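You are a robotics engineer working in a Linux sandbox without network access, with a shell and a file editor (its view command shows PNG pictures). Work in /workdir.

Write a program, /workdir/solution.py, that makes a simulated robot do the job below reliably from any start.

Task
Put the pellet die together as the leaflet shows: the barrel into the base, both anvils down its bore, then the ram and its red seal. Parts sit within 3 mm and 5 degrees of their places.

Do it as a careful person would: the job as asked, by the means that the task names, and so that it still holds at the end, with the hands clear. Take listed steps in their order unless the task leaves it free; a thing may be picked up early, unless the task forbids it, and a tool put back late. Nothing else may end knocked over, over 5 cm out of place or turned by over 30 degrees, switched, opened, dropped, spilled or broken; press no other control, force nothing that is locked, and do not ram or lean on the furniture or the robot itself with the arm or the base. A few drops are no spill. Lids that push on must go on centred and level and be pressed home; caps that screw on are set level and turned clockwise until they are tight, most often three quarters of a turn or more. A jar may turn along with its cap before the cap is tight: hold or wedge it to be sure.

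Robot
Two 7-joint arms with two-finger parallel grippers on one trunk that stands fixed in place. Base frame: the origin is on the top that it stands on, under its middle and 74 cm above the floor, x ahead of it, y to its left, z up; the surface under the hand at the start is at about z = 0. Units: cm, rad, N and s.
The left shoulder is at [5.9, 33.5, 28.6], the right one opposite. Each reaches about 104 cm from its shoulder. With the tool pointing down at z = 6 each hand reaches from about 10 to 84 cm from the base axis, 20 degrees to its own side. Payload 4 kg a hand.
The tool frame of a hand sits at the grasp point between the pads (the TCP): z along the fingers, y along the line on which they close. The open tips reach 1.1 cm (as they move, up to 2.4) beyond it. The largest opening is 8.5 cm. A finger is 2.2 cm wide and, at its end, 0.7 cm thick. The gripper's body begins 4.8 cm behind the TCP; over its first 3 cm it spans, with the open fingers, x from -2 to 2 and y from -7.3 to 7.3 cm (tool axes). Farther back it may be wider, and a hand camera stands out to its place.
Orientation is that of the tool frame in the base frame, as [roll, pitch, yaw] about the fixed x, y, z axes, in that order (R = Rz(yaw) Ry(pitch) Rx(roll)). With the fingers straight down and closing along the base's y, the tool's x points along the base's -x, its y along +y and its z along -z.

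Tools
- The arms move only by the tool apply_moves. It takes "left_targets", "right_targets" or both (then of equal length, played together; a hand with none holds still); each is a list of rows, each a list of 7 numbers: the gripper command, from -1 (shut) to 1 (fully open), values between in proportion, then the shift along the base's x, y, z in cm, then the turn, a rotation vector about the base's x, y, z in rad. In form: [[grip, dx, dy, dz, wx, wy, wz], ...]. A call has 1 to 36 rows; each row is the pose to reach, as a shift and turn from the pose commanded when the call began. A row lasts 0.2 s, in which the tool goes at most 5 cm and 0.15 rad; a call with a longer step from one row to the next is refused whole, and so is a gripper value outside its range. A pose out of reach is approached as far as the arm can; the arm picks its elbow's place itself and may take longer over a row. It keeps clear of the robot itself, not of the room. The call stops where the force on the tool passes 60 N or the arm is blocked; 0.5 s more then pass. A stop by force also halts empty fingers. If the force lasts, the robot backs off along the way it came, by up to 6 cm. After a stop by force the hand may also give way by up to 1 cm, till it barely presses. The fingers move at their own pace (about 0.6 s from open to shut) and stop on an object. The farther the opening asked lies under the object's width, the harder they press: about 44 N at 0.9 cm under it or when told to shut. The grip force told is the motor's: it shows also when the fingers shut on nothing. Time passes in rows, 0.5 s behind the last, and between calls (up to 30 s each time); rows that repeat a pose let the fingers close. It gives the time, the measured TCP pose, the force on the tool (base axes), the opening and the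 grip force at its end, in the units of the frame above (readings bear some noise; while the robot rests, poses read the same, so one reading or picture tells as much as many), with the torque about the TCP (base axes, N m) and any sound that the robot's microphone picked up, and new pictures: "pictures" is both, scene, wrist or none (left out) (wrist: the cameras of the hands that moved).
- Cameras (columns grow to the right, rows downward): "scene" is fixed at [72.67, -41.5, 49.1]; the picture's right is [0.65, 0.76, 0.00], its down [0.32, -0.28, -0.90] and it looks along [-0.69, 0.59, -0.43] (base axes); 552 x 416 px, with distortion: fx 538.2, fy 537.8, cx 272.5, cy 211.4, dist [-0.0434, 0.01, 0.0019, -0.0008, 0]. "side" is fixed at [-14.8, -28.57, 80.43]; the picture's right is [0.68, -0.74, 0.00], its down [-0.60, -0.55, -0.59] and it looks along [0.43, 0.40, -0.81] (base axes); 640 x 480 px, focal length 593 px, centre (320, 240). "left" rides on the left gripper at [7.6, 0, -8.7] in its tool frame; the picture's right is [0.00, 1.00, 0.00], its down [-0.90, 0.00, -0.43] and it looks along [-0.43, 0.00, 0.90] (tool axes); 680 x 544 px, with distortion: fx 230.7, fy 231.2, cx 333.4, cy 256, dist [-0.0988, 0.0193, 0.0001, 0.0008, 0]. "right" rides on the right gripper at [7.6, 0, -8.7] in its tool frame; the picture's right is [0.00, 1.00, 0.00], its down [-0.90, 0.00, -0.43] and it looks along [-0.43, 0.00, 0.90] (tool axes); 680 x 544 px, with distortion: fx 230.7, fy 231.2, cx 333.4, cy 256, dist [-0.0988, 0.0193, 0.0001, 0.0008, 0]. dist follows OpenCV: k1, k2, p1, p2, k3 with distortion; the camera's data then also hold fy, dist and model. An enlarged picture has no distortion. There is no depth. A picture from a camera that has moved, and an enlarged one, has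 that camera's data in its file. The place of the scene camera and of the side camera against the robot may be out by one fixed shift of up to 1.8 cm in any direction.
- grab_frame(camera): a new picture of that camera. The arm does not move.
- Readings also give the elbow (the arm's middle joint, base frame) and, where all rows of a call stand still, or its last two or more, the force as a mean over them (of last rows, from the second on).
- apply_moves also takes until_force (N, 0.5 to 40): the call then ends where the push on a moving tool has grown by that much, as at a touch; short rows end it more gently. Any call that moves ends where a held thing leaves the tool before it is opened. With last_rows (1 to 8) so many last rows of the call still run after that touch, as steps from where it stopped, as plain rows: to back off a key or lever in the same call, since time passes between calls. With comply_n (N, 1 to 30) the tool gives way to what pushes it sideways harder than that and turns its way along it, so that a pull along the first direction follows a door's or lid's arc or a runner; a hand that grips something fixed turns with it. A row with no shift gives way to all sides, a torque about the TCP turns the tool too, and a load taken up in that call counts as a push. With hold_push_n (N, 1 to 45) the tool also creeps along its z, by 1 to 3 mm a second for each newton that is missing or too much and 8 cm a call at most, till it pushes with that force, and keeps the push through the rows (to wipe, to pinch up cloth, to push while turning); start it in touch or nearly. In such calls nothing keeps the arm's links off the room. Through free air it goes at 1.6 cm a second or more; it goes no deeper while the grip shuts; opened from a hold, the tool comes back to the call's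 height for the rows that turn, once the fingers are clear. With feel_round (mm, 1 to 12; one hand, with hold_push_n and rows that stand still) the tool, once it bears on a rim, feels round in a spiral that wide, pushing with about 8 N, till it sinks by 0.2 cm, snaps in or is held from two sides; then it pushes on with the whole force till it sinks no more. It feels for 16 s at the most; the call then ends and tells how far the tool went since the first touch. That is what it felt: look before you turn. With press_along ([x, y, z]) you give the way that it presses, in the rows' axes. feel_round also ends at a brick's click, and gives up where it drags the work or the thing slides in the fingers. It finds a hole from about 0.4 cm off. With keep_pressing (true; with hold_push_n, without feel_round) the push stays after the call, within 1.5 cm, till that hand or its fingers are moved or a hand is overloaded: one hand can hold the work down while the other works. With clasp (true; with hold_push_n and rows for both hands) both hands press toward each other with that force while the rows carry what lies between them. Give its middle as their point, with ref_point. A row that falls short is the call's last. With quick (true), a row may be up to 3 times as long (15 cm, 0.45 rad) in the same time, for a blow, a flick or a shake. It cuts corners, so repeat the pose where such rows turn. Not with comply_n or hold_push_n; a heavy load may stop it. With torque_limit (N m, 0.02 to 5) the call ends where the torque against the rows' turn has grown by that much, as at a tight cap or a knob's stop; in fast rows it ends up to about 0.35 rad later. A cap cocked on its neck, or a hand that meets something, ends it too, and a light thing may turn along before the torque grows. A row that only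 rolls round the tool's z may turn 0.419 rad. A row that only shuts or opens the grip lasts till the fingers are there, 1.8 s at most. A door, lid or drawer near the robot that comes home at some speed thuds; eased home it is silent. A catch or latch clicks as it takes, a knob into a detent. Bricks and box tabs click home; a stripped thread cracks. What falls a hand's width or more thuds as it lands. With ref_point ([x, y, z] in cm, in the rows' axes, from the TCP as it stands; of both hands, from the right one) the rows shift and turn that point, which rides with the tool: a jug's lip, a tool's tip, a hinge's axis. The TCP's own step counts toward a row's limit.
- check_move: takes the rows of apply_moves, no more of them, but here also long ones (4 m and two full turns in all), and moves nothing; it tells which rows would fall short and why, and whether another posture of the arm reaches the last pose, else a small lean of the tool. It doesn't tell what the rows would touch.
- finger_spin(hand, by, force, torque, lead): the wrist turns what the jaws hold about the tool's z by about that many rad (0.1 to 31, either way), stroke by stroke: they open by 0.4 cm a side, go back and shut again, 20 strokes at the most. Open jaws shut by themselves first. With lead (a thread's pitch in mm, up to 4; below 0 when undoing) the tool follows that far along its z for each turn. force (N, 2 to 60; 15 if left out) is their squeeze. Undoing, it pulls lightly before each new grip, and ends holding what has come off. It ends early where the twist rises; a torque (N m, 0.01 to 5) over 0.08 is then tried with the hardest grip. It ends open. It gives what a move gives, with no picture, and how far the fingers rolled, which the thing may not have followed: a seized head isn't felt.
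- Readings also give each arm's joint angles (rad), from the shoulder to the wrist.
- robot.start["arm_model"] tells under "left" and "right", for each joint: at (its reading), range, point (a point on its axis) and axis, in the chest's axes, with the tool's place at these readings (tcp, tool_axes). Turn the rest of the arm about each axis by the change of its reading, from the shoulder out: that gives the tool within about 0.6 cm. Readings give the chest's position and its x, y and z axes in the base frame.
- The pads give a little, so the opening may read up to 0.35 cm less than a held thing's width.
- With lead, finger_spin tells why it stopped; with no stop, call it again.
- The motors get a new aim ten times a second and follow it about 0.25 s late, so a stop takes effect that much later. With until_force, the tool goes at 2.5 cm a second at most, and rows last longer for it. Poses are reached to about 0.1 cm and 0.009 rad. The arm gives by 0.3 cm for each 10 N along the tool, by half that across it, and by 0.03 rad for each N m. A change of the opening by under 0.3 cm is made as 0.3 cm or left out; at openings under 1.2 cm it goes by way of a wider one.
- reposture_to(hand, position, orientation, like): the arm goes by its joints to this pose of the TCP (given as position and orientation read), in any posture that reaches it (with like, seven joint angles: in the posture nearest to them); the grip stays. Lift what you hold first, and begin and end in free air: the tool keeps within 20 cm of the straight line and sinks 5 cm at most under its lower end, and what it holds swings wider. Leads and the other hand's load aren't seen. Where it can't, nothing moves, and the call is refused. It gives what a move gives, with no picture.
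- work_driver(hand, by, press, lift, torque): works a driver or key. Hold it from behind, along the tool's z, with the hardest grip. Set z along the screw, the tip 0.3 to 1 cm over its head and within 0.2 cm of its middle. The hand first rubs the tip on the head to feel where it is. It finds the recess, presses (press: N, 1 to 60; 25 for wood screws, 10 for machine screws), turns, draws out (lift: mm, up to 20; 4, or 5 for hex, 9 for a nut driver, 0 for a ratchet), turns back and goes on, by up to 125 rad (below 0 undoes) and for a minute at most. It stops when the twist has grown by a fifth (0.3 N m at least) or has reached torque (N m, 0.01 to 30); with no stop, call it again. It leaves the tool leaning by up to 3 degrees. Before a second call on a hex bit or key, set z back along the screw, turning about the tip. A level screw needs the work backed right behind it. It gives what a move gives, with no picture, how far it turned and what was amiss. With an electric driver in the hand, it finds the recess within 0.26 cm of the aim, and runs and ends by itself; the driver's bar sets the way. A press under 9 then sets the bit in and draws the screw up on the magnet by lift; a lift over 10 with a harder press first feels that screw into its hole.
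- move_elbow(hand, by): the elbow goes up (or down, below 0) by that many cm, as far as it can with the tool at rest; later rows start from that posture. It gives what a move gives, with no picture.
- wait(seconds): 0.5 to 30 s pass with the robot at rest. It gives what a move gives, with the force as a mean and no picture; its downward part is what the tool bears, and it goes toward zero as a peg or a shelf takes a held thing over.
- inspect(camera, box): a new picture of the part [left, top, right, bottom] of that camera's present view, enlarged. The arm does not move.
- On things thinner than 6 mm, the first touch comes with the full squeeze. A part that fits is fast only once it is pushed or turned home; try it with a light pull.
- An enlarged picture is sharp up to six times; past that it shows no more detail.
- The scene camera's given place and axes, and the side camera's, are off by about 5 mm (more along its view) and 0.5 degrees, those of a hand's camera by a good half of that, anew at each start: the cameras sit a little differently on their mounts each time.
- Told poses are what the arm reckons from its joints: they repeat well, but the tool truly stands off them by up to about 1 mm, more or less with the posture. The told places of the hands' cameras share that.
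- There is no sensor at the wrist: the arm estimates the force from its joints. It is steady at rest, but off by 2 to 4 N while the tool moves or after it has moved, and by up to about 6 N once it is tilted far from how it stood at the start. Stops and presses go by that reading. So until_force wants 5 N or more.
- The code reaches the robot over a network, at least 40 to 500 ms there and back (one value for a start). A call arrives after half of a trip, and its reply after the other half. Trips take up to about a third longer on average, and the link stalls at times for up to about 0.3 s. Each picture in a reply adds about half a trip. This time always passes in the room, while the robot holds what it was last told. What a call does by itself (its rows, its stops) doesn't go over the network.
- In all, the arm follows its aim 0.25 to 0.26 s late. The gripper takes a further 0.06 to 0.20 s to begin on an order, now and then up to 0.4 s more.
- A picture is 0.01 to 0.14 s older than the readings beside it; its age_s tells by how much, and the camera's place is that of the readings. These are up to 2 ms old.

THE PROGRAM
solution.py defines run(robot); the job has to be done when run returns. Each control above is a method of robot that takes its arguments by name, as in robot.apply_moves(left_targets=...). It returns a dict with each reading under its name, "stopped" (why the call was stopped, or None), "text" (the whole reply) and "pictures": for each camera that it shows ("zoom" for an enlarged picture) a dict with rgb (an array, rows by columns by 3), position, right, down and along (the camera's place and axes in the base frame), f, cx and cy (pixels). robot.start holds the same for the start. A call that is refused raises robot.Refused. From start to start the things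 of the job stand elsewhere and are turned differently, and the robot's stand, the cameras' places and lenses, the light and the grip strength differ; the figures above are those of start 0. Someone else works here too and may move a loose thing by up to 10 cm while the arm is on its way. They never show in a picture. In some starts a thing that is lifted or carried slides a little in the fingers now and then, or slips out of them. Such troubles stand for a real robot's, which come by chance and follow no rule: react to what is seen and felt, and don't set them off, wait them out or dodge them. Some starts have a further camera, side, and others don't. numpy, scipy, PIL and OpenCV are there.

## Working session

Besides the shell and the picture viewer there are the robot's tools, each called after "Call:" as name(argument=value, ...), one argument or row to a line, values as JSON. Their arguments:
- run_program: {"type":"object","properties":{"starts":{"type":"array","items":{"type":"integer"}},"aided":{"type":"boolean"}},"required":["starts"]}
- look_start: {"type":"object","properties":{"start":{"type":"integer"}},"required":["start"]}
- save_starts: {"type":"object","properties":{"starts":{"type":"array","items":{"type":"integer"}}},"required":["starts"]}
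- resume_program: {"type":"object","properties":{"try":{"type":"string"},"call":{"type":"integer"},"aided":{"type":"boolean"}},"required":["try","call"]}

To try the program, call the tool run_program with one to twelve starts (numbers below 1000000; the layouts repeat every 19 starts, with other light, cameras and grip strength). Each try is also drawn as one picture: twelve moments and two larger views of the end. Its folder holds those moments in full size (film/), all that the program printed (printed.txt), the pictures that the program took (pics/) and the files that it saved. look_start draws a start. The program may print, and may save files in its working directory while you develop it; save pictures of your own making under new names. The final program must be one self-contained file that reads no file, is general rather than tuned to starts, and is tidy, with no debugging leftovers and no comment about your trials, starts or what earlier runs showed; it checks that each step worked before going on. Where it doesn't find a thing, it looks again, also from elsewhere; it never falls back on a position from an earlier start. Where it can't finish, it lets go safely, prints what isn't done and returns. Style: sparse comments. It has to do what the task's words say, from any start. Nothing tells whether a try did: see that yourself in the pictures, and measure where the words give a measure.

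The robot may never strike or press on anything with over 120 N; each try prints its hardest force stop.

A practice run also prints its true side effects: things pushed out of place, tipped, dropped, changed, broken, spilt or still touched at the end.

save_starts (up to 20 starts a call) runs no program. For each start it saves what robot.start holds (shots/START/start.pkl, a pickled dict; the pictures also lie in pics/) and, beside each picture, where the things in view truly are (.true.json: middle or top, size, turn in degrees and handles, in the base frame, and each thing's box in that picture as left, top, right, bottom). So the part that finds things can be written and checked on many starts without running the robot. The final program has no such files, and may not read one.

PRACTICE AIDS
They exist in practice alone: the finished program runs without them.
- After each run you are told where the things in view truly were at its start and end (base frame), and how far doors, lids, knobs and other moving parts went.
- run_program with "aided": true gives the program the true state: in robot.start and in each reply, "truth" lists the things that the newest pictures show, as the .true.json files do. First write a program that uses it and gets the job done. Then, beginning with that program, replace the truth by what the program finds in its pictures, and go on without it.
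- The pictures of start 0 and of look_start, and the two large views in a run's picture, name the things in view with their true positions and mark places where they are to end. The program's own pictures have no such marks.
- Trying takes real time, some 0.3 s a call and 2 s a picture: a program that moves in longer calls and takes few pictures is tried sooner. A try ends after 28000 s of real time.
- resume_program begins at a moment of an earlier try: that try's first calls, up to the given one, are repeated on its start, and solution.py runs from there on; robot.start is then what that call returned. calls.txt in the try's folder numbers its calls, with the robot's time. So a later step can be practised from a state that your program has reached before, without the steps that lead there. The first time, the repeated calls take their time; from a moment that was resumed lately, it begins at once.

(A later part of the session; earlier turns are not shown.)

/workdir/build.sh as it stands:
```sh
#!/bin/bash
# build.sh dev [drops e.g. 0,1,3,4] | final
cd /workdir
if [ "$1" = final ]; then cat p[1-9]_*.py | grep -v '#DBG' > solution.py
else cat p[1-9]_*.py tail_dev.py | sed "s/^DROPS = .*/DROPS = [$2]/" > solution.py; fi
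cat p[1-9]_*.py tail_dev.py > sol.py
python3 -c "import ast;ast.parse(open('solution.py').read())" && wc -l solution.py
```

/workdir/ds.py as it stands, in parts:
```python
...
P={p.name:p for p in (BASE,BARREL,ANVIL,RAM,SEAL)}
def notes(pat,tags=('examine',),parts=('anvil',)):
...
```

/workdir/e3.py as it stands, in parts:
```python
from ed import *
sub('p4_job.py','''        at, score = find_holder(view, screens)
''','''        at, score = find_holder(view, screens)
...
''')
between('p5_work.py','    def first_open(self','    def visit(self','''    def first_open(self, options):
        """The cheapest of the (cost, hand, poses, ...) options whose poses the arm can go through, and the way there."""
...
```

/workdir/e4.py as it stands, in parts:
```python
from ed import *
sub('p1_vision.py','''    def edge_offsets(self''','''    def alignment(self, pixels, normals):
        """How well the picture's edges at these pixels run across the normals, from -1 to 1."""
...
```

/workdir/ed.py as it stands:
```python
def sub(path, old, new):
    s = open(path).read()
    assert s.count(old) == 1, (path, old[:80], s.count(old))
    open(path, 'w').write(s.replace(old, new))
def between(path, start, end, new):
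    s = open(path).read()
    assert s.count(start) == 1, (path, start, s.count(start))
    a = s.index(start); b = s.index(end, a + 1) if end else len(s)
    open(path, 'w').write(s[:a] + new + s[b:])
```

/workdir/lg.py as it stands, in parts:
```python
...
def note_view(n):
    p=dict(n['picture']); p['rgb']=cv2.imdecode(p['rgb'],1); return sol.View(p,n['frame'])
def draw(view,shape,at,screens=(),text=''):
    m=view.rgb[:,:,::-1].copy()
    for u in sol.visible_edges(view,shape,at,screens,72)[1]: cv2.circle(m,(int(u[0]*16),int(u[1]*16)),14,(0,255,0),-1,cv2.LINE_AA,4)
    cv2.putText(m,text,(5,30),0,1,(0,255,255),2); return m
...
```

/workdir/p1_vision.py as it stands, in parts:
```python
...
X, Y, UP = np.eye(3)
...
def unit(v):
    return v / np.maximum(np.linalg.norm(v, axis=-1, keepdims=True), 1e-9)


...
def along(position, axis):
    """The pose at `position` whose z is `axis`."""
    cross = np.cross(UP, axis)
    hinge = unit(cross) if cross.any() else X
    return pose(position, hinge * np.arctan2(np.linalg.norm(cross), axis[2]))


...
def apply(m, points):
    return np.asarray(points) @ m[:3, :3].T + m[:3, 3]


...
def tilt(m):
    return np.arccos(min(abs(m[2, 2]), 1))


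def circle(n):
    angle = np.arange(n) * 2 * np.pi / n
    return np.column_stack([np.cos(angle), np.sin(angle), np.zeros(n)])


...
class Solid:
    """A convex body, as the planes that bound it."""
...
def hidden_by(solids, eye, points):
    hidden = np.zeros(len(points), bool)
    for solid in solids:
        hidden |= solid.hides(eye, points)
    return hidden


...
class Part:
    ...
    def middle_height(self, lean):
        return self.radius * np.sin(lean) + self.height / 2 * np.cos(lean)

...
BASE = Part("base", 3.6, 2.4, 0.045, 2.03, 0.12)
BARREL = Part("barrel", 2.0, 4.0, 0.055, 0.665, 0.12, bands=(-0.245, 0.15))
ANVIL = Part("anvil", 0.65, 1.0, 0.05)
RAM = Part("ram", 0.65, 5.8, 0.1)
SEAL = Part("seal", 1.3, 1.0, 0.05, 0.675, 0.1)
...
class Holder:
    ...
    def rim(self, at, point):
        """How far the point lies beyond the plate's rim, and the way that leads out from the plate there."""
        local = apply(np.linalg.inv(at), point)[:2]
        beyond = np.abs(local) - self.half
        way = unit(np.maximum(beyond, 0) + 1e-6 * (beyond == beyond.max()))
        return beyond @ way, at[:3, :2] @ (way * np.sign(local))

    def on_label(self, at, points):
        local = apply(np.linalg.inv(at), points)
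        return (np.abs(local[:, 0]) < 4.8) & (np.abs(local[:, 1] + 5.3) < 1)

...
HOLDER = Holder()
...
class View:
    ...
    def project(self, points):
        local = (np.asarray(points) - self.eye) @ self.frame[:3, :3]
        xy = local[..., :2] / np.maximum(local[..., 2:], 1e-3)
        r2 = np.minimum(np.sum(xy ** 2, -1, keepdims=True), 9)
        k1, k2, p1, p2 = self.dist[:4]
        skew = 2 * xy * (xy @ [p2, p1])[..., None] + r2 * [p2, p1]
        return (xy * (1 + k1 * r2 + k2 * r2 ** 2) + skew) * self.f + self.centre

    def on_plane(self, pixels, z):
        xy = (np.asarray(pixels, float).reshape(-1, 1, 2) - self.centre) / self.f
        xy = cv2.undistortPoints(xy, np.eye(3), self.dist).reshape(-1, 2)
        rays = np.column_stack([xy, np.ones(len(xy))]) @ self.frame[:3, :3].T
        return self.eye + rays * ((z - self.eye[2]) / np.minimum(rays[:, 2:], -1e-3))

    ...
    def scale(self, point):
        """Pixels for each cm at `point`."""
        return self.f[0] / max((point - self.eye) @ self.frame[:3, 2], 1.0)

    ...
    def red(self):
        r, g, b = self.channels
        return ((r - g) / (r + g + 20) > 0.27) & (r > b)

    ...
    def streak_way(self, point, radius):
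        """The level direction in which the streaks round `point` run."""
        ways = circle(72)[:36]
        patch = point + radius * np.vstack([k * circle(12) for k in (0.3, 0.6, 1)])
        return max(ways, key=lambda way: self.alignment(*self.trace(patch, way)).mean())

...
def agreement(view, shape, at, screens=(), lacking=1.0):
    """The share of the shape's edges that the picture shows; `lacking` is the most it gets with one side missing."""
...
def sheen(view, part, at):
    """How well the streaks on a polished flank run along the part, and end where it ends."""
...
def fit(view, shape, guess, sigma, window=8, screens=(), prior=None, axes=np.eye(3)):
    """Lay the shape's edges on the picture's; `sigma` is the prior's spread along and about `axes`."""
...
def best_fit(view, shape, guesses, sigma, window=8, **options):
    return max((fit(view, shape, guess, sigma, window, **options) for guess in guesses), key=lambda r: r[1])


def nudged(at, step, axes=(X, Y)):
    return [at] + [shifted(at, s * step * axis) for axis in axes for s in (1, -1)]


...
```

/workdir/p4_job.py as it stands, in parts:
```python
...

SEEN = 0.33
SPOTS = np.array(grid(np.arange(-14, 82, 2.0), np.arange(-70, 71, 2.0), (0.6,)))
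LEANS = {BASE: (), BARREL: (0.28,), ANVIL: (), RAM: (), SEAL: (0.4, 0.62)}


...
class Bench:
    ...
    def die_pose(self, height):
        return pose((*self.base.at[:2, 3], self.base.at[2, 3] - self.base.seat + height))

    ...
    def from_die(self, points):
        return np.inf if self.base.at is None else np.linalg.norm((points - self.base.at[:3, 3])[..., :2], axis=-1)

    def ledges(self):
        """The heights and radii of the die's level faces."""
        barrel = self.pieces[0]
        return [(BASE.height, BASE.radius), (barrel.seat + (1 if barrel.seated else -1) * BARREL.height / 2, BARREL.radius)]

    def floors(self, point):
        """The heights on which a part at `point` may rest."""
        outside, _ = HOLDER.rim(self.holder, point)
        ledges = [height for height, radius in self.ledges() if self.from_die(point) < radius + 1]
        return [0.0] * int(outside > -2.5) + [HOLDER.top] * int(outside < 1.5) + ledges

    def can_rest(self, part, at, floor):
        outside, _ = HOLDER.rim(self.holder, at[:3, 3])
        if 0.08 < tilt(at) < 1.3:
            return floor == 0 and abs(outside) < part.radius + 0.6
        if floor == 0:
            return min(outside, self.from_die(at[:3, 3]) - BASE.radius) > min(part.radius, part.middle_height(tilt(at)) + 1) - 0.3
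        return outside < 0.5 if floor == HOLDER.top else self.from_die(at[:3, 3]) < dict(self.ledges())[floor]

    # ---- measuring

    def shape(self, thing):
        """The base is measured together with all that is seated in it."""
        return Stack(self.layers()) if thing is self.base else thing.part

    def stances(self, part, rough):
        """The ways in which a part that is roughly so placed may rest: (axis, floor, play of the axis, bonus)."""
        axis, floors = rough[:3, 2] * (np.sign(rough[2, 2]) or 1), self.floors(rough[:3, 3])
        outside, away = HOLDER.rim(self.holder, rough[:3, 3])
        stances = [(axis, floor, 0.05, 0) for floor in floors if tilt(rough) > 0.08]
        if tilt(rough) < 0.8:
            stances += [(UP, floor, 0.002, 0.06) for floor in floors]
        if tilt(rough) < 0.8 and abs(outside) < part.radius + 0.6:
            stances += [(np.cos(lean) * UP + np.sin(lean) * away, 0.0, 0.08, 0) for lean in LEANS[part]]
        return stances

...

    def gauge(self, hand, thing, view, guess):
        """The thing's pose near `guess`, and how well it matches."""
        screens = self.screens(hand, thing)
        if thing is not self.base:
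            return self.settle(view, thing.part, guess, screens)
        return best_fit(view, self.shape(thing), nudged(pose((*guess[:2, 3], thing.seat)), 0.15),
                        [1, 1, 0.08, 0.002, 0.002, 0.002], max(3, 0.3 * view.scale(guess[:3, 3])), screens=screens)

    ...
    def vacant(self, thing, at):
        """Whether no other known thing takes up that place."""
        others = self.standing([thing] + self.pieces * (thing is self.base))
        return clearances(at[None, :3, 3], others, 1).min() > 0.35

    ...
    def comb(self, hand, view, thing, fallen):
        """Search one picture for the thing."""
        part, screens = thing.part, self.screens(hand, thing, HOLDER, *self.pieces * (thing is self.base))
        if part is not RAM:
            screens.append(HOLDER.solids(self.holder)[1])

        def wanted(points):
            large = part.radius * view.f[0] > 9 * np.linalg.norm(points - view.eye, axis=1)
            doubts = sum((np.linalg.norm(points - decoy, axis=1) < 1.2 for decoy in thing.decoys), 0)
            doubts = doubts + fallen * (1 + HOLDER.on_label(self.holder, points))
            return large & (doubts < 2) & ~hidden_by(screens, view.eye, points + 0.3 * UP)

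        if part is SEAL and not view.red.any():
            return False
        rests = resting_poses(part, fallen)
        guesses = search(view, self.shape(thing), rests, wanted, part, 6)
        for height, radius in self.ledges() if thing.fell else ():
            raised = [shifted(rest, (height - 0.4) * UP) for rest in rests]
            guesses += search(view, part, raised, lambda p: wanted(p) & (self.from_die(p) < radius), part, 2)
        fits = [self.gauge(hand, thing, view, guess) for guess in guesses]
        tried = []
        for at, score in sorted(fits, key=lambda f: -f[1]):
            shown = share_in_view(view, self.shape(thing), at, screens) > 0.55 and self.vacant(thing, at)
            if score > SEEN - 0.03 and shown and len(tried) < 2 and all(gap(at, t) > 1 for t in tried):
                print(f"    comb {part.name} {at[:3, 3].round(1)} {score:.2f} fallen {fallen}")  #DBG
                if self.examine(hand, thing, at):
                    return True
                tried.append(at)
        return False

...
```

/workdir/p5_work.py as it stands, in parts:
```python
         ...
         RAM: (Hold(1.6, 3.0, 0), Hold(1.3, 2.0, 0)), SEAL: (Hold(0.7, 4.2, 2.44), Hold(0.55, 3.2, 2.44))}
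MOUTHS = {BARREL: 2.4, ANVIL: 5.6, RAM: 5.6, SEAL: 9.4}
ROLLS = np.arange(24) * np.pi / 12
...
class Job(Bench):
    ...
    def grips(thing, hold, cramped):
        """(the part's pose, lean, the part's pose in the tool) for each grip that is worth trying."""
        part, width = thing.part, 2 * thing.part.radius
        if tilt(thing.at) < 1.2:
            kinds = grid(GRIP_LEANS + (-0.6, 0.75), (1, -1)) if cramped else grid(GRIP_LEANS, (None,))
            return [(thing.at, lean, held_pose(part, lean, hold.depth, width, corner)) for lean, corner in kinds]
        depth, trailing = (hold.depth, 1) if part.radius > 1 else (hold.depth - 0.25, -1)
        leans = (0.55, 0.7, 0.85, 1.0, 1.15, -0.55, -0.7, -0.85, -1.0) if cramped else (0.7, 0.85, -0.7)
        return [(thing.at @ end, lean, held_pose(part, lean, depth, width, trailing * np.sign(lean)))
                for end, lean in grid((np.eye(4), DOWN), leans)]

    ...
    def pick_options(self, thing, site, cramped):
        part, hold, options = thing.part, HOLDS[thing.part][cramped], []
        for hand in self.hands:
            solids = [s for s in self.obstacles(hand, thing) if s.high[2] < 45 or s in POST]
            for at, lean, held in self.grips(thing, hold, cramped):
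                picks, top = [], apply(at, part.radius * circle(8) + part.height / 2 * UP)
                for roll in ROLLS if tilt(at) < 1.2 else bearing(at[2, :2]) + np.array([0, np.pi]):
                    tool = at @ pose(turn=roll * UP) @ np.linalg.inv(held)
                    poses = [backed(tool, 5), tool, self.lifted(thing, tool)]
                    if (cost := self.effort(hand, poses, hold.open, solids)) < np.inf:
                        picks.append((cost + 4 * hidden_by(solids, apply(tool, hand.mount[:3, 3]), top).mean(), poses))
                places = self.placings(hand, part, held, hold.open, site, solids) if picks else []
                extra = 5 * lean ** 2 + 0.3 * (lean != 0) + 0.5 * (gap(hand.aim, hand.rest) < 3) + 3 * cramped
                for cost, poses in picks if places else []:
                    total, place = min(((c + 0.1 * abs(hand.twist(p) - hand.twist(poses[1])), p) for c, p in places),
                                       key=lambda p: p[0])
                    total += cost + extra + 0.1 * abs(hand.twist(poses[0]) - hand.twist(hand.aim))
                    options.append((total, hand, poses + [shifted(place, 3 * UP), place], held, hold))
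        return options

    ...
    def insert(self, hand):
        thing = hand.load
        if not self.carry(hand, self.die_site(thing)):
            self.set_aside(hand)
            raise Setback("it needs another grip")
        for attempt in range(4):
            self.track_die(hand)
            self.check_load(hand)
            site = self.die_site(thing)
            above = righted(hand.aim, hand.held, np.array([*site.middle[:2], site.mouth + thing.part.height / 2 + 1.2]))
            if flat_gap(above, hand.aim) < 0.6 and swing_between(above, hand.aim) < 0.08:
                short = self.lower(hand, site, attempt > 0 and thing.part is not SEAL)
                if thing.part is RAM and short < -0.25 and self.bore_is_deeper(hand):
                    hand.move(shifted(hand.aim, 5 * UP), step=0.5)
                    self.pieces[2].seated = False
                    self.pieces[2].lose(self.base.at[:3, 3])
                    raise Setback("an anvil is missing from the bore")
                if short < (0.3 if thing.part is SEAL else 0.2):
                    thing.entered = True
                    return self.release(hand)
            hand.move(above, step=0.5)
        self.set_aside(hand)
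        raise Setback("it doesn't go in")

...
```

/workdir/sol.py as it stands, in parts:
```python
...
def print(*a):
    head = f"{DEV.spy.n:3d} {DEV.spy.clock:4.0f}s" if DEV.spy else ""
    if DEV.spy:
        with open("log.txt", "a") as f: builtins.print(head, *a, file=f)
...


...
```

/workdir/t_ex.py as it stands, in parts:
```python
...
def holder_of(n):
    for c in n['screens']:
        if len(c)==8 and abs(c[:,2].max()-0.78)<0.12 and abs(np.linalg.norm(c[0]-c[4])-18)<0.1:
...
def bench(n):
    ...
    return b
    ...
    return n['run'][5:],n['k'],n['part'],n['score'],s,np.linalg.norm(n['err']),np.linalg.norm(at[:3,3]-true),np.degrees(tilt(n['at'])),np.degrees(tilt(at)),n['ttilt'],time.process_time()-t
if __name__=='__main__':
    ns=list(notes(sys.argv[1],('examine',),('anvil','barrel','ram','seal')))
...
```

View /workdir/v/a.jpg

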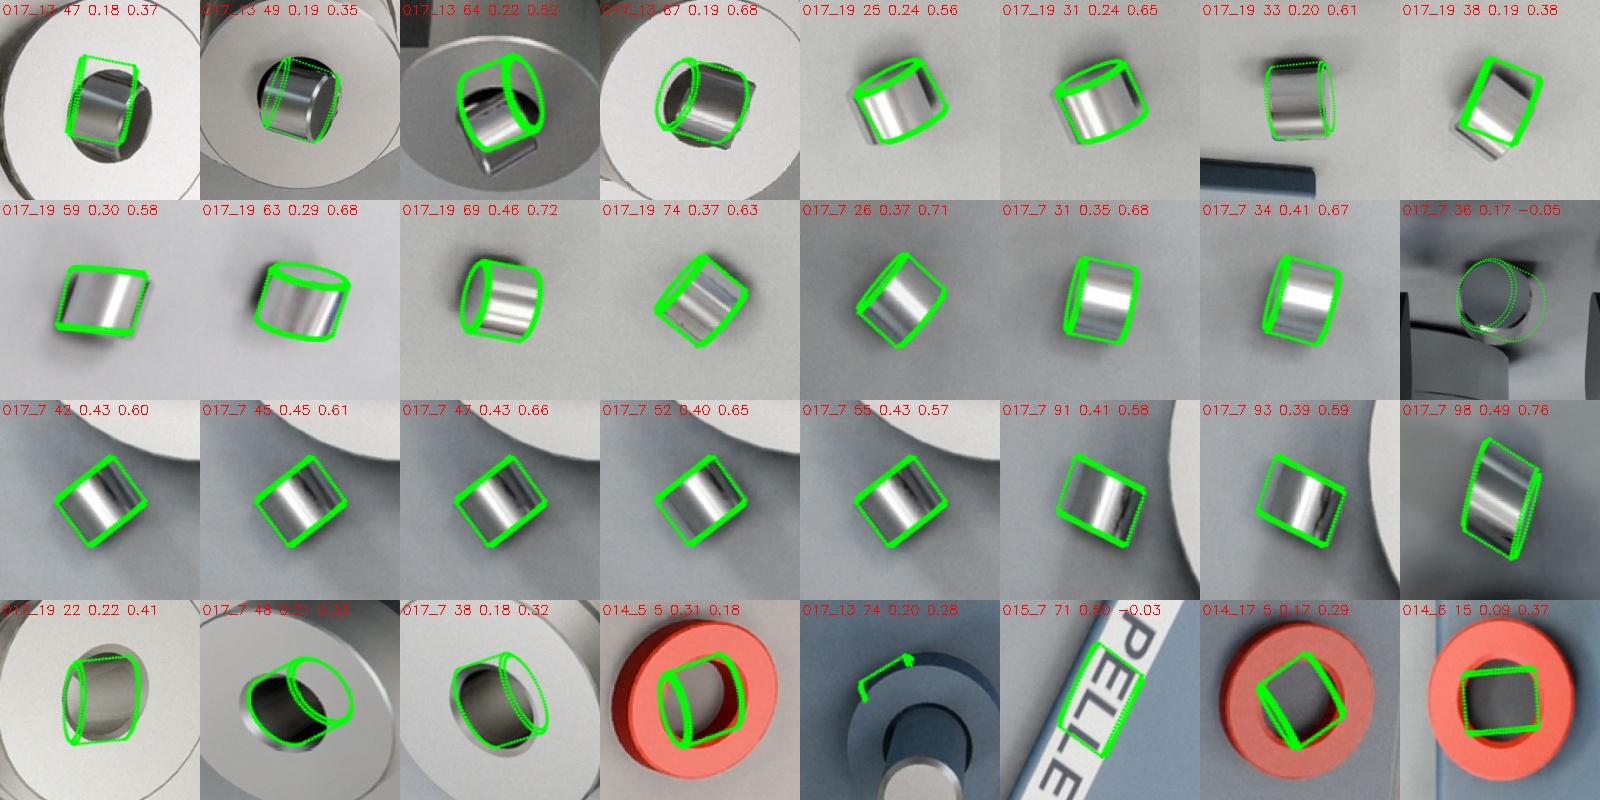

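```bash
cd /workdir && cat > e5.py <<'E'
from ed import *
between('p4_job.py','    def ledges(self):','    # ---- measuring','''    def ledges(self):
        """The heights and radii of the places on the die where a part may come to rest."""
        if not self.pieces[0].seated:
            return [(BASE.height, BASE.radius), (RECESS, BARREL.radius)]
        return [(BASE.height, BASE.radius), (BARREL_TOP, BARREL.radius), (LODGED, 0.5)]

    def floors(self, point):
        """The heights on which a part at `point` may rest."""
        outside, _ = HOLDER.rim(self.holder, point)
        ledges = [height for height, radius in self.ledges() if self.from_die(point) < radius + 1]
        return [0.0] * int(outside > -2.5) + [HOLDER.top] * int(outside < 1.5) + ledges

    def can_rest(self, part, at, floor):
        outside, _ = HOLDER.rim(self.holder, at[:3, 3])
        off_axis = self.from_die(at[:3, 3])
        if floor > HOLDER.top:
            return off_axis < dict(self.ledges())[floor] and (floor in (RECESS, LODGED) or not 0.08 < tilt(at) < 1.3)
        if 0.08 < tilt(at) < 1.3:
            return floor == 0 and abs(outside) < part.radius + 0.6
        if floor == 0:
            return min(outside, off_axis - BASE.radius) > min(part.radius, part.height / 2 if tilt(at) > 1 else 9) - 0.3
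        return outside < 0.5

''')
between('p4_job.py','    def stances(self','    def gauge(self','''    def stances(self, view, part, rough):
        """The ways in which a part that is roughly so placed may rest: (axis, floor, play of the axis)."""
        middle, floors = rough[:3, 3], self.floors(rough[:3, 3])
        outside, away = HOLDER.rim(self.holder, middle)
        stances = [(upward(rough), floor, 0.05) for floor in floors if tilt(rough) > 0.08]
        if tilt(rough) < 0.8:
            stances += [(UP, floor, 0.002) for floor in floors]
        if tilt(rough) < 0.8 and abs(outside) < part.radius + 0.6:
            stances += [(np.cos(lean) * UP + np.sin(lean) * away, 0.0, 0.08) for lean in LEANS[part]]
        if part is ANVIL:
            way, sight = view.streak_way(middle, 0.4), unit(view.eye - middle)
            stances += [(way, floor, 0.03) for floor in floors]
            stances += [(unit(sight + k * way), LODGED, 0.1) for k in (-2.4, -1, 1, 2.4) if LODGED in floors]
        return stances

    def doubt(self, view, part, at):
        """What speaks against a fit: only the seal is red, and a hole looks like an end face."""
        ring = view.project(apply(at, 0.575 * (part.radius + 0.65) * circle(12)))
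        u, v = np.clip(ring, 0, view.size - 1).astype(int).T
        holes = [apply(self.holder, HOLDER.socket + HOLDER.socket_top * UP)]
        if self.pieces[0].seated and self.base.at is not None:
            holes.append(self.die_pose(BARREL_TOP)[:3, 3])
        face = view.project(at[:3, 3] + part.height / 2 * upward(at))
        on_hole = part.radius < 1 and any(np.linalg.norm(view.on_plane(face, hole[2]) - hole) < 0.45 for hole in holes)
        return on_hole * (0.42 if tilt(at) < 0.5 else 0.05) + ((view.red[v, u].mean() > 0.4) != (part is SEAL))

    def evidence(self, view, part, at, screens):
        """How well the picture bears the pose out. The flanks of lying steel mirror the table and hardly show."""
        lying = tilt(at) > 0.7 and part is not SEAL
        score = agreement(view, part, at, screens, lacking=0.3 if lying or part is RAM else 0.1)
        if lying:
            sideways = 1 - (unit(view.eye - at[:3, 3]) @ at[:3, 2]) ** 2
            score += 0.5 * sideways * (sheen(view, part, at) - score)
        return score - self.doubt(view, part, at)

    def settle(self, view, part, guess, screens):
        """Fit a loose part near `guess`, resting on what lies under it."""
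        window = max(3, 0.2 * view.scale(guess[:3, 3]))
        rough, _ = best_fit(view, part, nudged(guess, 0.15), [0.6, 0.6, 0.3] + [0.08] * 3, window, screens=screens)
        options = []
        for axis, floor, play in self.stances(view, part, rough):
            anchor = part.height / 2 * (axis @ upward(rough) > 0.8)
            start = along((0, 0, 0), axis)
            height = floor + part.middle_height(tilt(start)) + anchor * axis[2]
            start[:3, 3] = view.on_plane(view.project(rough[:3, 3] + anchor * upward(rough)), height)[0] - anchor * axis
            for near in [start] if anchor else nudged(start, 0.2):
                at, _ = fit(view, part, near, [0.5, 0.5, 0.05, play, play, play], 0.6 * window + 1.5, screens)
                score = self.evidence(view, part, at, screens)
                upright = score > SEEN and tilt(at) < 0.02
                options.append((score + 0.06 * upright + 0.25 * self.can_rest(part, at, floor), score, at))
        _, score, at = max(options, key=lambda o: o[0])
        return at, score

''')
sub('p4_job.py','''SEEN = 0.33
''','''SEEN = 0.33
RECESS, BARREL_TOP = 1.6, 5.6
LODGED = BARREL_TOP - 0.45
''')
sub('p1_vision.py','''def circle(n):''','''def upward(m):
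    return m[:3, 2] * (np.sign(m[2, 2]) or 1)


def circle(n):''')
sub('p4_job.py','''            doubts = sum((np.linalg.norm(points - decoy, axis=1) < 1.2 for decoy in thing.decoys), 0)
            doubts = doubts + fallen * (1 + HOLDER.on_label(self.holder, points))
            return large & (doubts < 2) & ~hidden_by(screens, view.eye, points + 0.3 * UP)
''','''            misled = sum((np.linalg.norm(points - decoy, axis=1) < 1.2 for decoy in thing.decoys), 0)
            lettered = fallen & HOLDER.on_label(self.holder, points)
            return large & (misled < 2) & ~lettered & ~hidden_by(screens, view.eye, points + 0.3 * UP)
''')
sub('p4_job.py','''        for height, radius in self.ledges() if thing.fell else ():''','''        for height, radius in self.ledges()[:2] if thing.fell else ():''')
sub('p4_job.py','''.min() > 0.35''','''.min() > 0.1''')
sub('p5_work.py','''        if tilt(thing.at) < 1.2:''','''        if tilt(thing.at) < 0.8:''')
sub('p5_work.py','''ROLLS if tilt(at) < 1.2 else''','''ROLLS if tilt(at) < 0.8 else''')
sub('p5_work.py','''                    self.pieces[2].seated = False
''','''                    self.pieces[2].seated, self.pieces[2].fell = False, True
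''')
sub('p5_work.py','''MOUTHS = {BARREL: 2.4, ANVIL: 5.6, RAM: 5.6, SEAL: 9.4}''','''MOUTHS = {BARREL: BASE.height, ANVIL: BARREL_TOP, RAM: BARREL_TOP, SEAL: 9.4}''')
E
python3 e5.py; ./build.sh dev; cat > t_ex3.py <<'E'
from t_ex import *
def one(n):
    if holder_of(n) is None or n['err'] is None: return None
    b=bench(n); v=lg.note_view(n); sc=[Solid(c) for c in n['screens']]; part=P[n['part']]; t=time.process_time()
    at,s=b.settle(v,part,n['at'],sc); t=time.process_time()-t
    true=n['at'][:3,3]-n['err']; e=np.linalg.norm(at[:3,3]-true); e0=np.linalg.norm(n['err'])
    c=v.project(at[:3,3]).astype(int); r=int((part.extent+1)*v.scale(at[:3,3])); c=np.clip(c,0,v.size-1)
    m=np.pad(lg.draw(v,part,at,sc),((r,r),(r,r),(0,0)))[c[1]:c[1]+2*r,c[0]:c[0]+2*r]; m=cv2.resize(m,(200,200),interpolation=cv2.INTER_AREA)
    cv2.putText(m,f"{n['run'][5:8]}_{n['run'][14:]} {n['k']} {s:.2f} t{np.degrees(tilt(at)):.0f} e{e:.1f}",(2,14),0,0.42,(0,0,255),1)
    tt=min(n['ttilt'],180-n['ttilt'])
    kind='miss' if e0<0.9 and s<0.38 else 'false' if e>1.2 and s>0.3 else 'off' if s>0.3 and e<1.2 and (e>0.55 or abs(np.degrees(tilt(at))-tt)>6) else 'lodged' if n['ttilt']==118 and e0<1 else 'ok'
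    return kind,n['run'][5:],n['k'],n['part'],n['score'],s,e,np.degrees(tilt(at)),tt,t,m
if __name__=='__main__':
    ns=list(notes(sys.argv[1],('examine',),sys.argv[2].split(',')))
    with Pool(2) as p: rs=[r for r in p.map(one,ns) if r]
    bad=sorted([r for r in rs if r[0]!='ok'],key=lambda r:r[0])
    for r in bad: print('%s %s %d %s %.2f->%.2f err %.2f tilt %.0f true %d'%r[:-2])
    print(len(rs),np.mean([r[-2] for r in rs]))
    ims=[r[-1] for r in bad][:48]
    while len(ims)%8: ims.append(ims[0]*0)
    cv2.imwrite('v/a.jpg',np.vstack([np.hstack(ims[i:i+8]) for i in range(0,len(ims),8)]))
E
time OMP_NUM_THREADS=1 python3 t_ex3.py 'runs/01[5-7]_*' anvil
```

```text
1909 solution.py
false 015_start7 68 anvil 0.41->0.40 err 28.30 tilt 0 true 0
false 017_start19 22 anvil 0.37->0.33 err 13.38 tilt 90 true 90
false 017_start7 25 anvil 0.32->0.31 err 9.17 tilt 44 true 90
lodged 017_start13 47 anvil 0.33->0.59 err 0.14 tilt 63 true 62
lodged 017_start13 48 anvil 0.33->0.60 err 0.14 tilt 63 true 62
lodged 017_start13 49 anvil 0.21->0.59 err 0.08 tilt 64 true 62
lodged 017_start13 54 anvil 0.17->0.45 err 0.06 tilt 66 true 62
lodged 017_start13 66 anvil 0.26->0.43 err 0.21 tilt 66 true 62
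lodged 017_start13 67 anvil 0.27->0.52 err 0.16 tilt 65 true 62
lodged 017_start13 80 anvil 0.29->0.60 err 0.14 tilt 63 true 62
miss 015_start8 5 anvil 0.37->0.38 err 0.11 tilt 0 true 0
miss 017_start19 31 anvil 0.23->0.37 err 0.15 tilt 90 true 90
miss 017_start19 38 anvil 0.25->0.28 err 0.55 tilt 90 true 90
miss 017_start7 103 anvil 0.25->0.35 err 0.25 tilt 90 true 90
off 017_start13 64 anvil 0.28->0.45 err 0.16 tilt 73 true 62
311 0.3486022798295821
real	1m8.693s
user	1m53.188s
sys	0m0.632s
```

View /workdir/v/a.jpg

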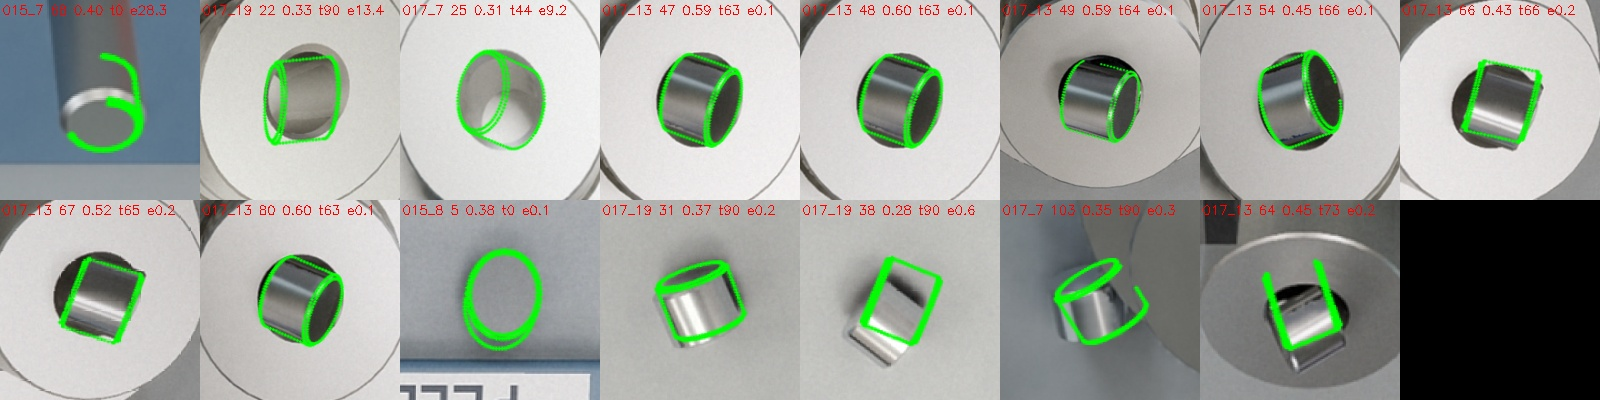

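```bash
cd /workdir && python3 - <<'E'
from ed import *
sub('p4_job.py','else 0.05) + ((view.red','else 0.08) + ((view.red')
sub('p4_job.py','''        face = view.project(at[:3, 3] + part.height / 2 * upward(at))
''','''        face = view.project(at[:3, 3] + part.height / 2 * at[2, 2] * at[:3, 2])
''')
E
./build.sh dev; time OMP_NUM_THREADS=1 python3 t_ex3.py 'runs/01[5-7]_*' ram,barrel,seal
```

```text
1909 solution.py
false 017_start7 11 barrel 0.32->0.32 err 1.34 tilt 0 true 25
false 017_start7 69 ram 0.39->0.39 err 23.30 tilt 0 true 90
false 017_start7 77 ram 0.30->0.30 err 28.61 tilt 0 true 90
miss 015_start17 15 ram 0.05->0.05 err 0.23 tilt 0 true 0
miss 015_start17 16 ram 0.05->0.06 err 0.30 tilt 0 true 0
miss 016_start13 14 barrel 0.16->0.19 err 0.31 tilt 15 true 18
miss 016_start14 15 ram 0.12->0.18 err 0.06 tilt 0 true 0
miss 016_start14 16 ram 0.13->0.19 err 0.05 tilt 0 true 0
miss 016_start15 41 ram 0.15->0.32 err 0.40 tilt 89 true 90
miss 016_start15 42 ram 0.32->0.29 err 0.13 tilt 90 true 90
off 016_start15 55 ram 0.42->0.41 err 0.71 tilt 89 true 90
off 016_start19 9 barrel 0.66->0.66 err 0.64 tilt 0 true 13
off 016_start19 11 barrel 0.66->0.66 err 0.65 tilt 0 true 13
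323 0.19532095459133125
real	0m39.699s
user	1m8.419s
sys	0m0.596s
```

View /workdir/v/a.jpg

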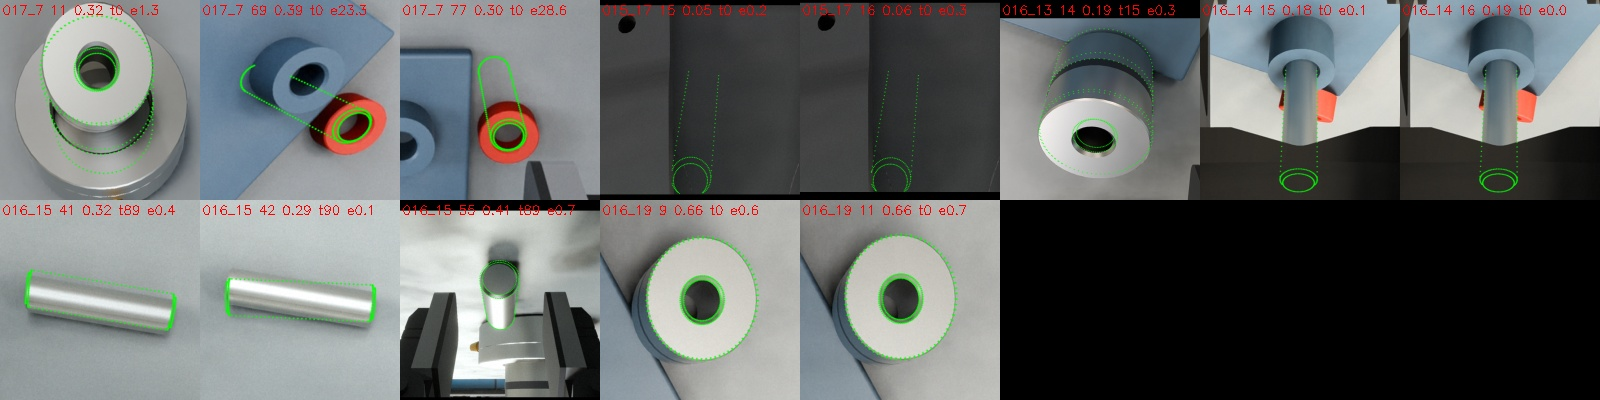

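```bash
cd /workdir && python3 - <<'E'
from ed import *
between('p4_job.py','    def doubt(self','    def evidence(self','''    def doubt(self, view, part, at):
        """What speaks against a fit: only the seal is red, and a hole looks like an end face."""
        face = at[:3, 3] + part.height / 2 * at[2, 2] * at[:3, 2]
        ring = view.project(face + 0.575 * (part.radius + 0.65) * circle(12) @ at[:3, :3].T)
        u, v = np.clip(ring, 0, view.size - 1).astype(int).T
        if view.red[v, u].mean() < 0.4 if part is SEAL else view.red[v, u].mean() > 0.6:
            return 1.0
        holes = [apply(self.holder, HOLDER.socket + HOLDER.socket_top * UP)]
        if self.pieces[0].seated and self.base.at is not None:
            holes.append(self.die_pose(BARREL_TOP)[:3, 3])
        on_hole = any(np.linalg.norm(view.on_plane(view.project(face), hole[2]) - hole) < 0.45 for hole in holes)
        return (on_hole and part.radius < 1) * (0.42 if tilt(at) < 0.5 else 0.08)

''')
sub('p4_job.py','''        if part is ANVIL:
            way, sight''','''        if part is ANVIL or (part is RAM and tilt(rough) > 0.8):
            way, sight''')
sub('p1_vision.py','circle(72)[:36]','circle(120)[:60]')
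sub('p4_job.py','''            anchor = part.height / 2 * (axis @ upward(rough) > 0.8)''','''            anchor = part.height / 2 * (axis @ upward(rough) > 0.8 and (play != 0.03))''')
E
grep -n "0.03" p4_job.py
```

```text
133:            stances += [(way, floor, 0.03) for floor in floors]
165:            anchor = part.height / 2 * (axis @ upward(rough) > 0.8 and (play != 0.03))
288:            if score > SEEN - 0.03 and shown and len(tried) < 2 and all(gap(at, t) > 1 for t in tried):
```

```bash
cd /workdir && python3 - <<'E'
from ed import *
sub('p4_job.py','''(axis @ upward(rough) > 0.8 and (play != 0.03))''','''(min(axis[2], upward(rough)[2]) > 0.7)''')
E
./build.sh dev; time OMP_NUM_THREADS=1 python3 t_ex3.py 'runs/01[6-7]_*' ram,seal,anvil;  ./build.sh dev 0,1,3,4
```

```text
1911 solution.py
lodged 017_start13 47 anvil 0.33->0.51 err 0.14 tilt 63 true 62
lodged 017_start13 49 anvil 0.21->0.51 err 0.08 tilt 64 true 62
lodged 017_start13 66 anvil 0.26->0.41 err 0.20 tilt 66 true 62
lodged 017_start13 67 anvil 0.27->0.52 err 0.16 tilt 65 true 62
lodged 017_start13 80 anvil 0.29->0.52 err 0.14 tilt 63 true 62
miss 016_start14 15 ram 0.12->0.18 err 0.06 tilt 0 true 0
miss 016_start14 16 ram 0.13->0.19 err 0.05 tilt 0 true 0
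miss 017_start13 48 anvil 0.33->0.37 err 0.15 tilt 65 true 62
miss 017_start13 54 anvil 0.17->0.37 err 0.06 tilt 66 true 62
miss 017_start13 64 anvil 0.28->0.36 err 0.26 tilt 0 true 62
miss 017_start19 31 anvil 0.23->0.36 err 0.16 tilt 90 true 90
miss 017_start19 38 anvil 0.25->0.34 err 0.37 tilt 90 true 90
miss 017_start7 103 anvil 0.25->0.36 err 0.25 tilt 90 true 90
off 016_start15 55 ram 0.42->0.42 err 0.73 tilt 89 true 90
373 0.30373463205630025
1911 solution.py
real	1m13.378s
user	1m58.954s
sys	0m0.474s
```

Call:
run_program(
  starts=[13,19,7,5],
  aided=true,
)

```text
start 13: the program ran to its end; ended at 1712 s after 661 calls; force stops 0; side effects: none; picture: runs/018_start13/film.png
truly, at the start (base frame, cm): die base middle [47.7, -3.1, 1.2], turned 34.0 degrees; die barrel middle [51.4, 5.3, 2.4], turned -85.0 degrees; die anvil middle [53.4, 11.0, 1.3], turned -132.0 degrees; die anvil middle [64.1, 11.9, 1.3], turned -77.0 degrees; die ram middle [60.8, 20.0, 3.7], turned 40.0 degrees; ram seal middle [60.1, 13.7, 1.3], turned 104.0 degrees; pellet die leaflet middle [22.8, 19.0, 13.3], turned 37.0 degrees; die parts holder middle [57.8, 14.3, 1.2], turned 40.0 degrees
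truly, at the end (base frame, cm): die base middle [47.7, -3.2, 1.2], turned 34.0 degrees; die barrel middle [48.3, -4.0, 3.6], turned -64.0 degrees; die anvil middle [48.3, -4.0, 2.1], turned -131.0 degrees; die anvil middle [48.3, -4.0, 3.1], turned -85.0 degrees; die ram middle [48.3, -4.0, 6.5], turned -141.0 degrees; ram seal middle [48.3, -4.0, 6.2], turned -45.0 degrees; lens wipe box middle [43.9, 63.6, 3.5], turned 38.0 degrees
 33   62s Trying the barrel again: it isn't where it was.
 51   88s DROP barrel near [46.  8.  6.]
 51   92s Trying the barrel again: the left arm stopped short: stopped: the held thing left the tool
 52   94s Trying the barrel again: it slipped from the fingers.
 71  124s Trying the barrel again: the left arm stopped short: stopped in row 7 (left hand): the hel
 72  126s Trying the barrel again: it slipped from the fingers.
240  742s DROP anvil near [50. -0. 12.]
240  746s Trying the anvil again: the right arm stopped short: stopped: the held thing left the tool
241  747s Trying the anvil again: it slipped from the fingers.
314  857s DROP ram near [56. 11. 14.]
314  860s Trying the ram again: the left arm stopped short: stopped: the held thing left the tool.
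315  862s Trying the ram again: it slipped from the fingers.
449 1224s DROP seal near [53.  3. 14.]
449 1228s Trying the seal again: the left arm stopped short: stopped: the held thing left the tool.
451 1233s Trying the seal again: it slipped from the fingers.
508 1323s Trying the seal again: it isn't home.
654 1698s Stopped, as the seal wasn't found. Not in place: seal.
657 1711s real 2640 s, cpu 894 s

start 19: the program ran to its end; ended at 315 s after 215 calls; force stops 0; side effects: none; picture: runs/018_start19/film.png
truly, at the start (base frame, cm): die base middle [15.8, 12.7, 1.2], turned 96.0 degrees; die barrel middle [22.7, 0.6, 2.4], turned -104.0 degrees; die anvil middle [22.4, -7.3, 1.3], turned -128.0 degrees; die anvil middle [13.2, -20.5, 0.5], turned 96.0 degrees; die ram middle [22.5, -16.6, 3.7], turned -90.0 degrees; ram seal middle [16.5, -1.2, 1.2], turned -69.0 degrees; pellet die leaflet middle [45.7, 10.4, 13.3], turned -92.0 degrees; die parts holder middle [20.0, -10.6, 1.2], turned -90.0 degrees; lens wipe box middle [64.0, -36.0, 3.5], turned -97.0 degrees
truly, at the end (base frame, cm): die base middle [15.8, 12.7, 1.2], turned 96.0 degrees; die barrel middle [16.8, 12.8, 3.6], turned 120.0 degrees; die anvil middle [16.8, 12.8, 2.1], turned -93.0 degrees; die anvil middle [16.8, 12.8, 3.1], turned 31.0 degrees; die ram middle [16.8, 12.8, 6.5], turned -75.0 degrees; ram seal middle [16.8, 12.8, 6.1], turned -60.0 degrees
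 40   57s DROP barrel near [19.  9. 12.]
 40   61s Trying the barrel again: the right arm stopped short: stopped: the held thing left the too
 41   62s Trying the barrel again: it slipped from the fingers.
 85  118s DROP anvil near [20.  3. 12.]
 85  122s Trying the anvil again: the right arm stopped short: stopped: the held thing left the tool
 86  123s Trying the anvil again: it slipped from the fingers.
213  314s real 483 s, cpu 60 s

start 7: the program ran to its end; ended at 524 s after 315 calls; force stops 0; side effects: none; picture: runs/018_start7/film.png
truly, at the start (base frame, cm): die base middle [14.0, 20.9, 1.2], turned -21.0 degrees; die barrel middle [11.4, 4.8, 2.5], turned -78.0 degrees; die anvil middle [9.9, -0.8, 1.3], turned 134.0 degrees; die anvil middle [10.3, -8.7, 1.3], turned 178.0 degrees; die ram middle [17.5, -11.5, 3.7], turned -90.0 degrees; ram seal middle [17.1, -16.2, 0.5], turned -148.0 degrees; pellet die leaflet middle [37.3, 21.0, 13.3], turned -76.0 degrees; die parts holder middle [15.0, -5.5, 1.2], turned -90.0 degrees; label tape roll middle [59.0, 69.0, 1.0], turned -90.0 degrees
truly, at the end (base frame, cm): die base middle [14.0, 20.9, 1.2], turned -21.0 degrees; die barrel middle [13.7, 20.0, 3.6], turned -81.0 degrees; die anvil middle [13.7, 20.0, 2.1], turned -18.0 degrees; die anvil middle [13.6, 20.0, 3.1], turned -170.0 degrees; die ram middle [13.6, 20.0, 6.5], turned 31.0 degrees; ram seal middle [13.7, 20.0, 6.1], turned 138.0 degrees; pellet die leaflet middle [37.3, 21.0, 13.3], turned -76.0 degrees
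 39   57s DROP barrel near [13. 18. 12.]
 39   61s Trying the barrel again: the right arm stopped short: stopped: the held thing left the too
 40   63s Trying the barrel again: it slipped from the fingers.
 85  125s DROP anvil near [13. 13. 12.]
 85  128s Trying the anvil again: the right arm stopped short: stopped: the held thing left the tool
 86  130s Trying the anvil again: it slipped from the fingers.
154  218s DROP ram near [15. 10. 14.]
154  222s Trying the ram again: the right arm stopped short: stopped: the held thing left the tool.
155  224s Trying the ram again: it slipped from the fingers.
186  284s Trying the ram again: the left arm stopped short: stopped in row 5 (left hand): the held t
187  286s Trying the ram again: it slipped from the fingers.
207  330s Trying the ram again: it lies otherwise than was thought.
245  388s DROP seal near [ 17. -16.   4.]
245  391s Trying the seal again: the right arm stopped short: stopped: the held thing left the tool.
252  407s Trying the seal again: it slipped from the fingers.
311  524s real 803 s, cpu 148 s

start 5: the program ran to its end; ended at 579 s after 300 calls; force stops 0; side effects: none; picture: runs/018_start5/film.png
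truly, at the start (base frame, cm): die base middle [17.7, 22.4, 1.2], turned -133.0 degrees; die barrel middle [26.7, -8.2, 2.8], turned 133.0 degrees; die anvil middle [18.9, -11.0, 1.3], turned 38.0 degrees; die anvil middle [8.1, -17.1, 0.5], turned -170.0 degrees; die ram middle [22.1, -15.0, 3.7], turned -100.0 degrees; ram seal middle [23.5, 4.9, 0.5], turned 63.0 degrees; label tape roll middle [64.0, 69.0, 1.0], turned -90.0 degrees; pellet die leaflet middle [43.8, 25.7, 13.3], turned -83.0 degrees; die parts holder middle [20.7, -8.7, 1.2], turned -100.0 degrees
truly, at the end (base frame, cm): die base middle [17.7, 22.4, 1.2], turned -132.0 degrees; die barrel middle [17.0, 23.1, 3.6], turned 140.0 degrees; die anvil middle [17.1, 23.1, 2.1], turned -18.0 degrees; die anvil middle [17.0, 23.1, 3.1], turned -4.0 degrees; die ram middle [17.0, 23.1, 6.5], turned 33.0 degrees; ram seal middle [17.0, 23.1, 6.1], turned 14.0 degrees; pellet die leaflet middle [43.8, 25.7, 13.3], turned -83.0 degrees
 50   96s DROP barrel near [27. -8.  6.]
 50   99s Trying the barrel again: the right arm stopped short: stopped: the held thing left the too
 51  102s Trying the barrel again: it slipped from the fingers.
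 95  181s DROP anvil near [17. 12. 12.]
 95  187s Trying the anvil again: the right arm stopped short: stopped: the held thing left the tool
 96  189s Trying the anvil again: it slipped from the fingers.
147  274s Trying the anvil again: the right arm stopped short: stopped in row 5 (right hand): the he
148  276s Trying the anvil again: it slipped from the fingers.
199  376s DROP ram near [18. 12. 14.]
199  381s Trying the ram again: the right arm stopped short: stopped: the held thing left the tool.
200  383s Trying the ram again: it slipped from the fingers.
249  481s DROP seal near [20. 16. 14.]
249  485s Trying the seal again: the right arm stopped short: stopped: the held thing left the tool.
251  491s Trying the seal again: it slipped from the fingers.
296  579s real 849 s, cpu 112 s
```

```bash
cd /workdir; grep -v 'check:\|no route\|holder ' runs/018_start13/log.txt | cut -c1-150 | awk '($1>=28 && $1<=36) || ($1>=71 && $1<=205)' | head -70; grep -v 'check:\|no route\|holder ' runs/018_start13/log.txt | cut -c1-150 | awk '($1>=490 && $1<=510)'
```

```text
 28   37s   pick barrel with left cost 0.1 tilt 0.26 lean 0.00 open 5.6 twist -0.9 at [51.2  5.3  2.4] t15
 33   62s    [7] examine barrel l 0.06 [52.45  7.8   2.47] tilt 15.7 68px/cm  ERR [6.15 0.2  0.47] t0
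 33   62s Trying the barrel again: it isn't where it was.
 33   62s   look 0 at [52.  7.  1.] for ['barrel']
 71  124s   STOPPED stopped in row 7 (left hand): the held thing left the tool; the commanded pose is now the measured one
 71  124s Trying the barrel again: the left arm stopped short: stopped in row 7 (left hand): the held thing left the tool; the commanded pose is now t
 72  126s Trying the barrel again: it slipped from the fingers.
 72  126s   look 0 at [48. -2.  1.] for ['barrel']
 76  130s     comb barrel [48.3 -3.7  3.6] 0.40 fallen False
 77  130s    [16] examine barrel l 0.10 [48.26 -3.6   3.6 ] tilt 0.0 49px/cm  ERR [-1.14 -8.6   1.6 ] t90
 77  130s     comb barrel [49.5  4.3  2. ] 0.31 fallen False
 78  130s    [17] examine barrel l 0.12 [49.37  4.22  2.  ] tilt 0.0 45px/cm  ERR [-0.03 -0.78  0.  ] t90
 83  130s   look 1 at [ 32. -12.   1.] for ['barrel']
 86  186s     comb barrel [46.  -5.   4.4] 0.30 fallen False
 87  186s    [18] examine barrel l 0.16 [46.61 -4.69  3.6 ] tilt 0.0 41px/cm  ERR [-2.79 -9.69  1.6 ] t90
 94  186s   look 2 at [69. 21.  1.] for ['barrel']
103  255s   look 3 at [ 14. -22.   1.] for ['barrel']
112  317s     comb barrel [46.3 -4.9  2.5] 0.34 fallen False
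113  317s    [19] examine barrel r 0.24 [46.69 -4.68  2.  ] tilt 0.0 32px/cm  ERR [-2.71 -9.68 -0.  ] t90
117  317s   look 4 at [63. 14.  1.] for ['barrel']
128  373s   look 5 at [37. 16.  1.] for ['barrel']
132  406s   look 6 at [59. 14.  1.] for ['barrel']
135  425s   look 7 at [19. 39.  1.] for ['barrel']
144  445s   look 8 at [ 47. -10.   1.] for ['barrel']
153  488s     comb barrel [48.2 -4.5  3.6] 0.37 fallen False
154  488s    [20] examine barrel r 0.10 [47.09 -4.83  4.4 ] tilt 0.0 51px/cm  ERR [-2.31 -9.83  2.4 ] t90
160  488s     comb barrel [49.6  5.1  2. ] 0.40 fallen True
161  488s    [21] examine barrel r 0.30 [49.56  5.15  2.01] tilt 89.6 11px/cm  ERR [0.16 0.15 0.01] t90
161  488s   look 9 at [55. 16.  1.] for ['barrel']
167  549s   look 10 at [ 40. -54.   1.] for ['barrel']
176  583s   look 11 at [61. 16.  1.] for ['barrel']
187  626s     comb barrel [49.2  4.9  2. ] 0.49 fallen True
188  626s    [22] examine barrel l 0.45 [49.18  4.85  2.  ] tilt 89.7 42px/cm  ERR [-0.22 -0.15  0.  ] t90
192  669s   pick barrel with right cost 10.3 tilt 0.87 lean 0.70 open 5.6 twist 1.5 at [49.2  4.8  2. ] t90
198  683s    [23] examine barrel r 0.46 [49.48  5.03  2.04] tilt 89.8 74px/cm  ERR [0.08 0.03 0.04] t90
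200  688s    [24] examine barrel r 0.43 [49.48  5.02  2.03] tilt 90.0 75px/cm  ERR [0.08 0.02 0.03] t90
204  694s    [25] held barrel r 0.58 [49.43  4.97  4.05] tilt 90.0 81px/cm slid [ 0.01 -0.    0.02] 0.0  ERR [ 0.03 -0.03  0.05] t90
491 1297s    [87] examine base l 0.63 [48.2  -4.24  1.18] tilt 0.0 51px/cm  ERR [-0.06 -0.21 -0.02] t0
492 1297s    [88] on_axis seal l 0.61 [48.24 -4.23  6.31] tilt 0.7 67px/cm  ERR [-0.06 -0.23  0.11] t179
495 1302s    [89] examine base l 0.66 [48.22 -4.16  1.2 ] tilt 0.0 50px/cm  ERR [-0.04 -0.14 -0.  ] t0
497 1307s   press short 0.10 [-1.7  0.6  5.9] None
500 1310s    [90] examine base l 0.59 [48.2  -4.21  1.18] tilt 0.1 50px/cm  ERR [-0.06 -0.18 -0.02] t0
501 1310s    [91] on_axis seal l 0.59 [48.23 -4.18  6.31] tilt 1.7 77px/cm  ERR [-0.07 -0.18  0.11] t179
504 1316s    [92] examine base l 0.60 [48.2  -4.17  1.19] tilt 0.1 50px/cm  ERR [-0.06 -0.14 -0.01] t0
506 1320s   press short 0.09 [-2.5  0.5  8.6] None
508 1323s Trying the seal again: it isn't home.
508 1323s   look 0 at [50. -4.  1.] for ['seal']
```

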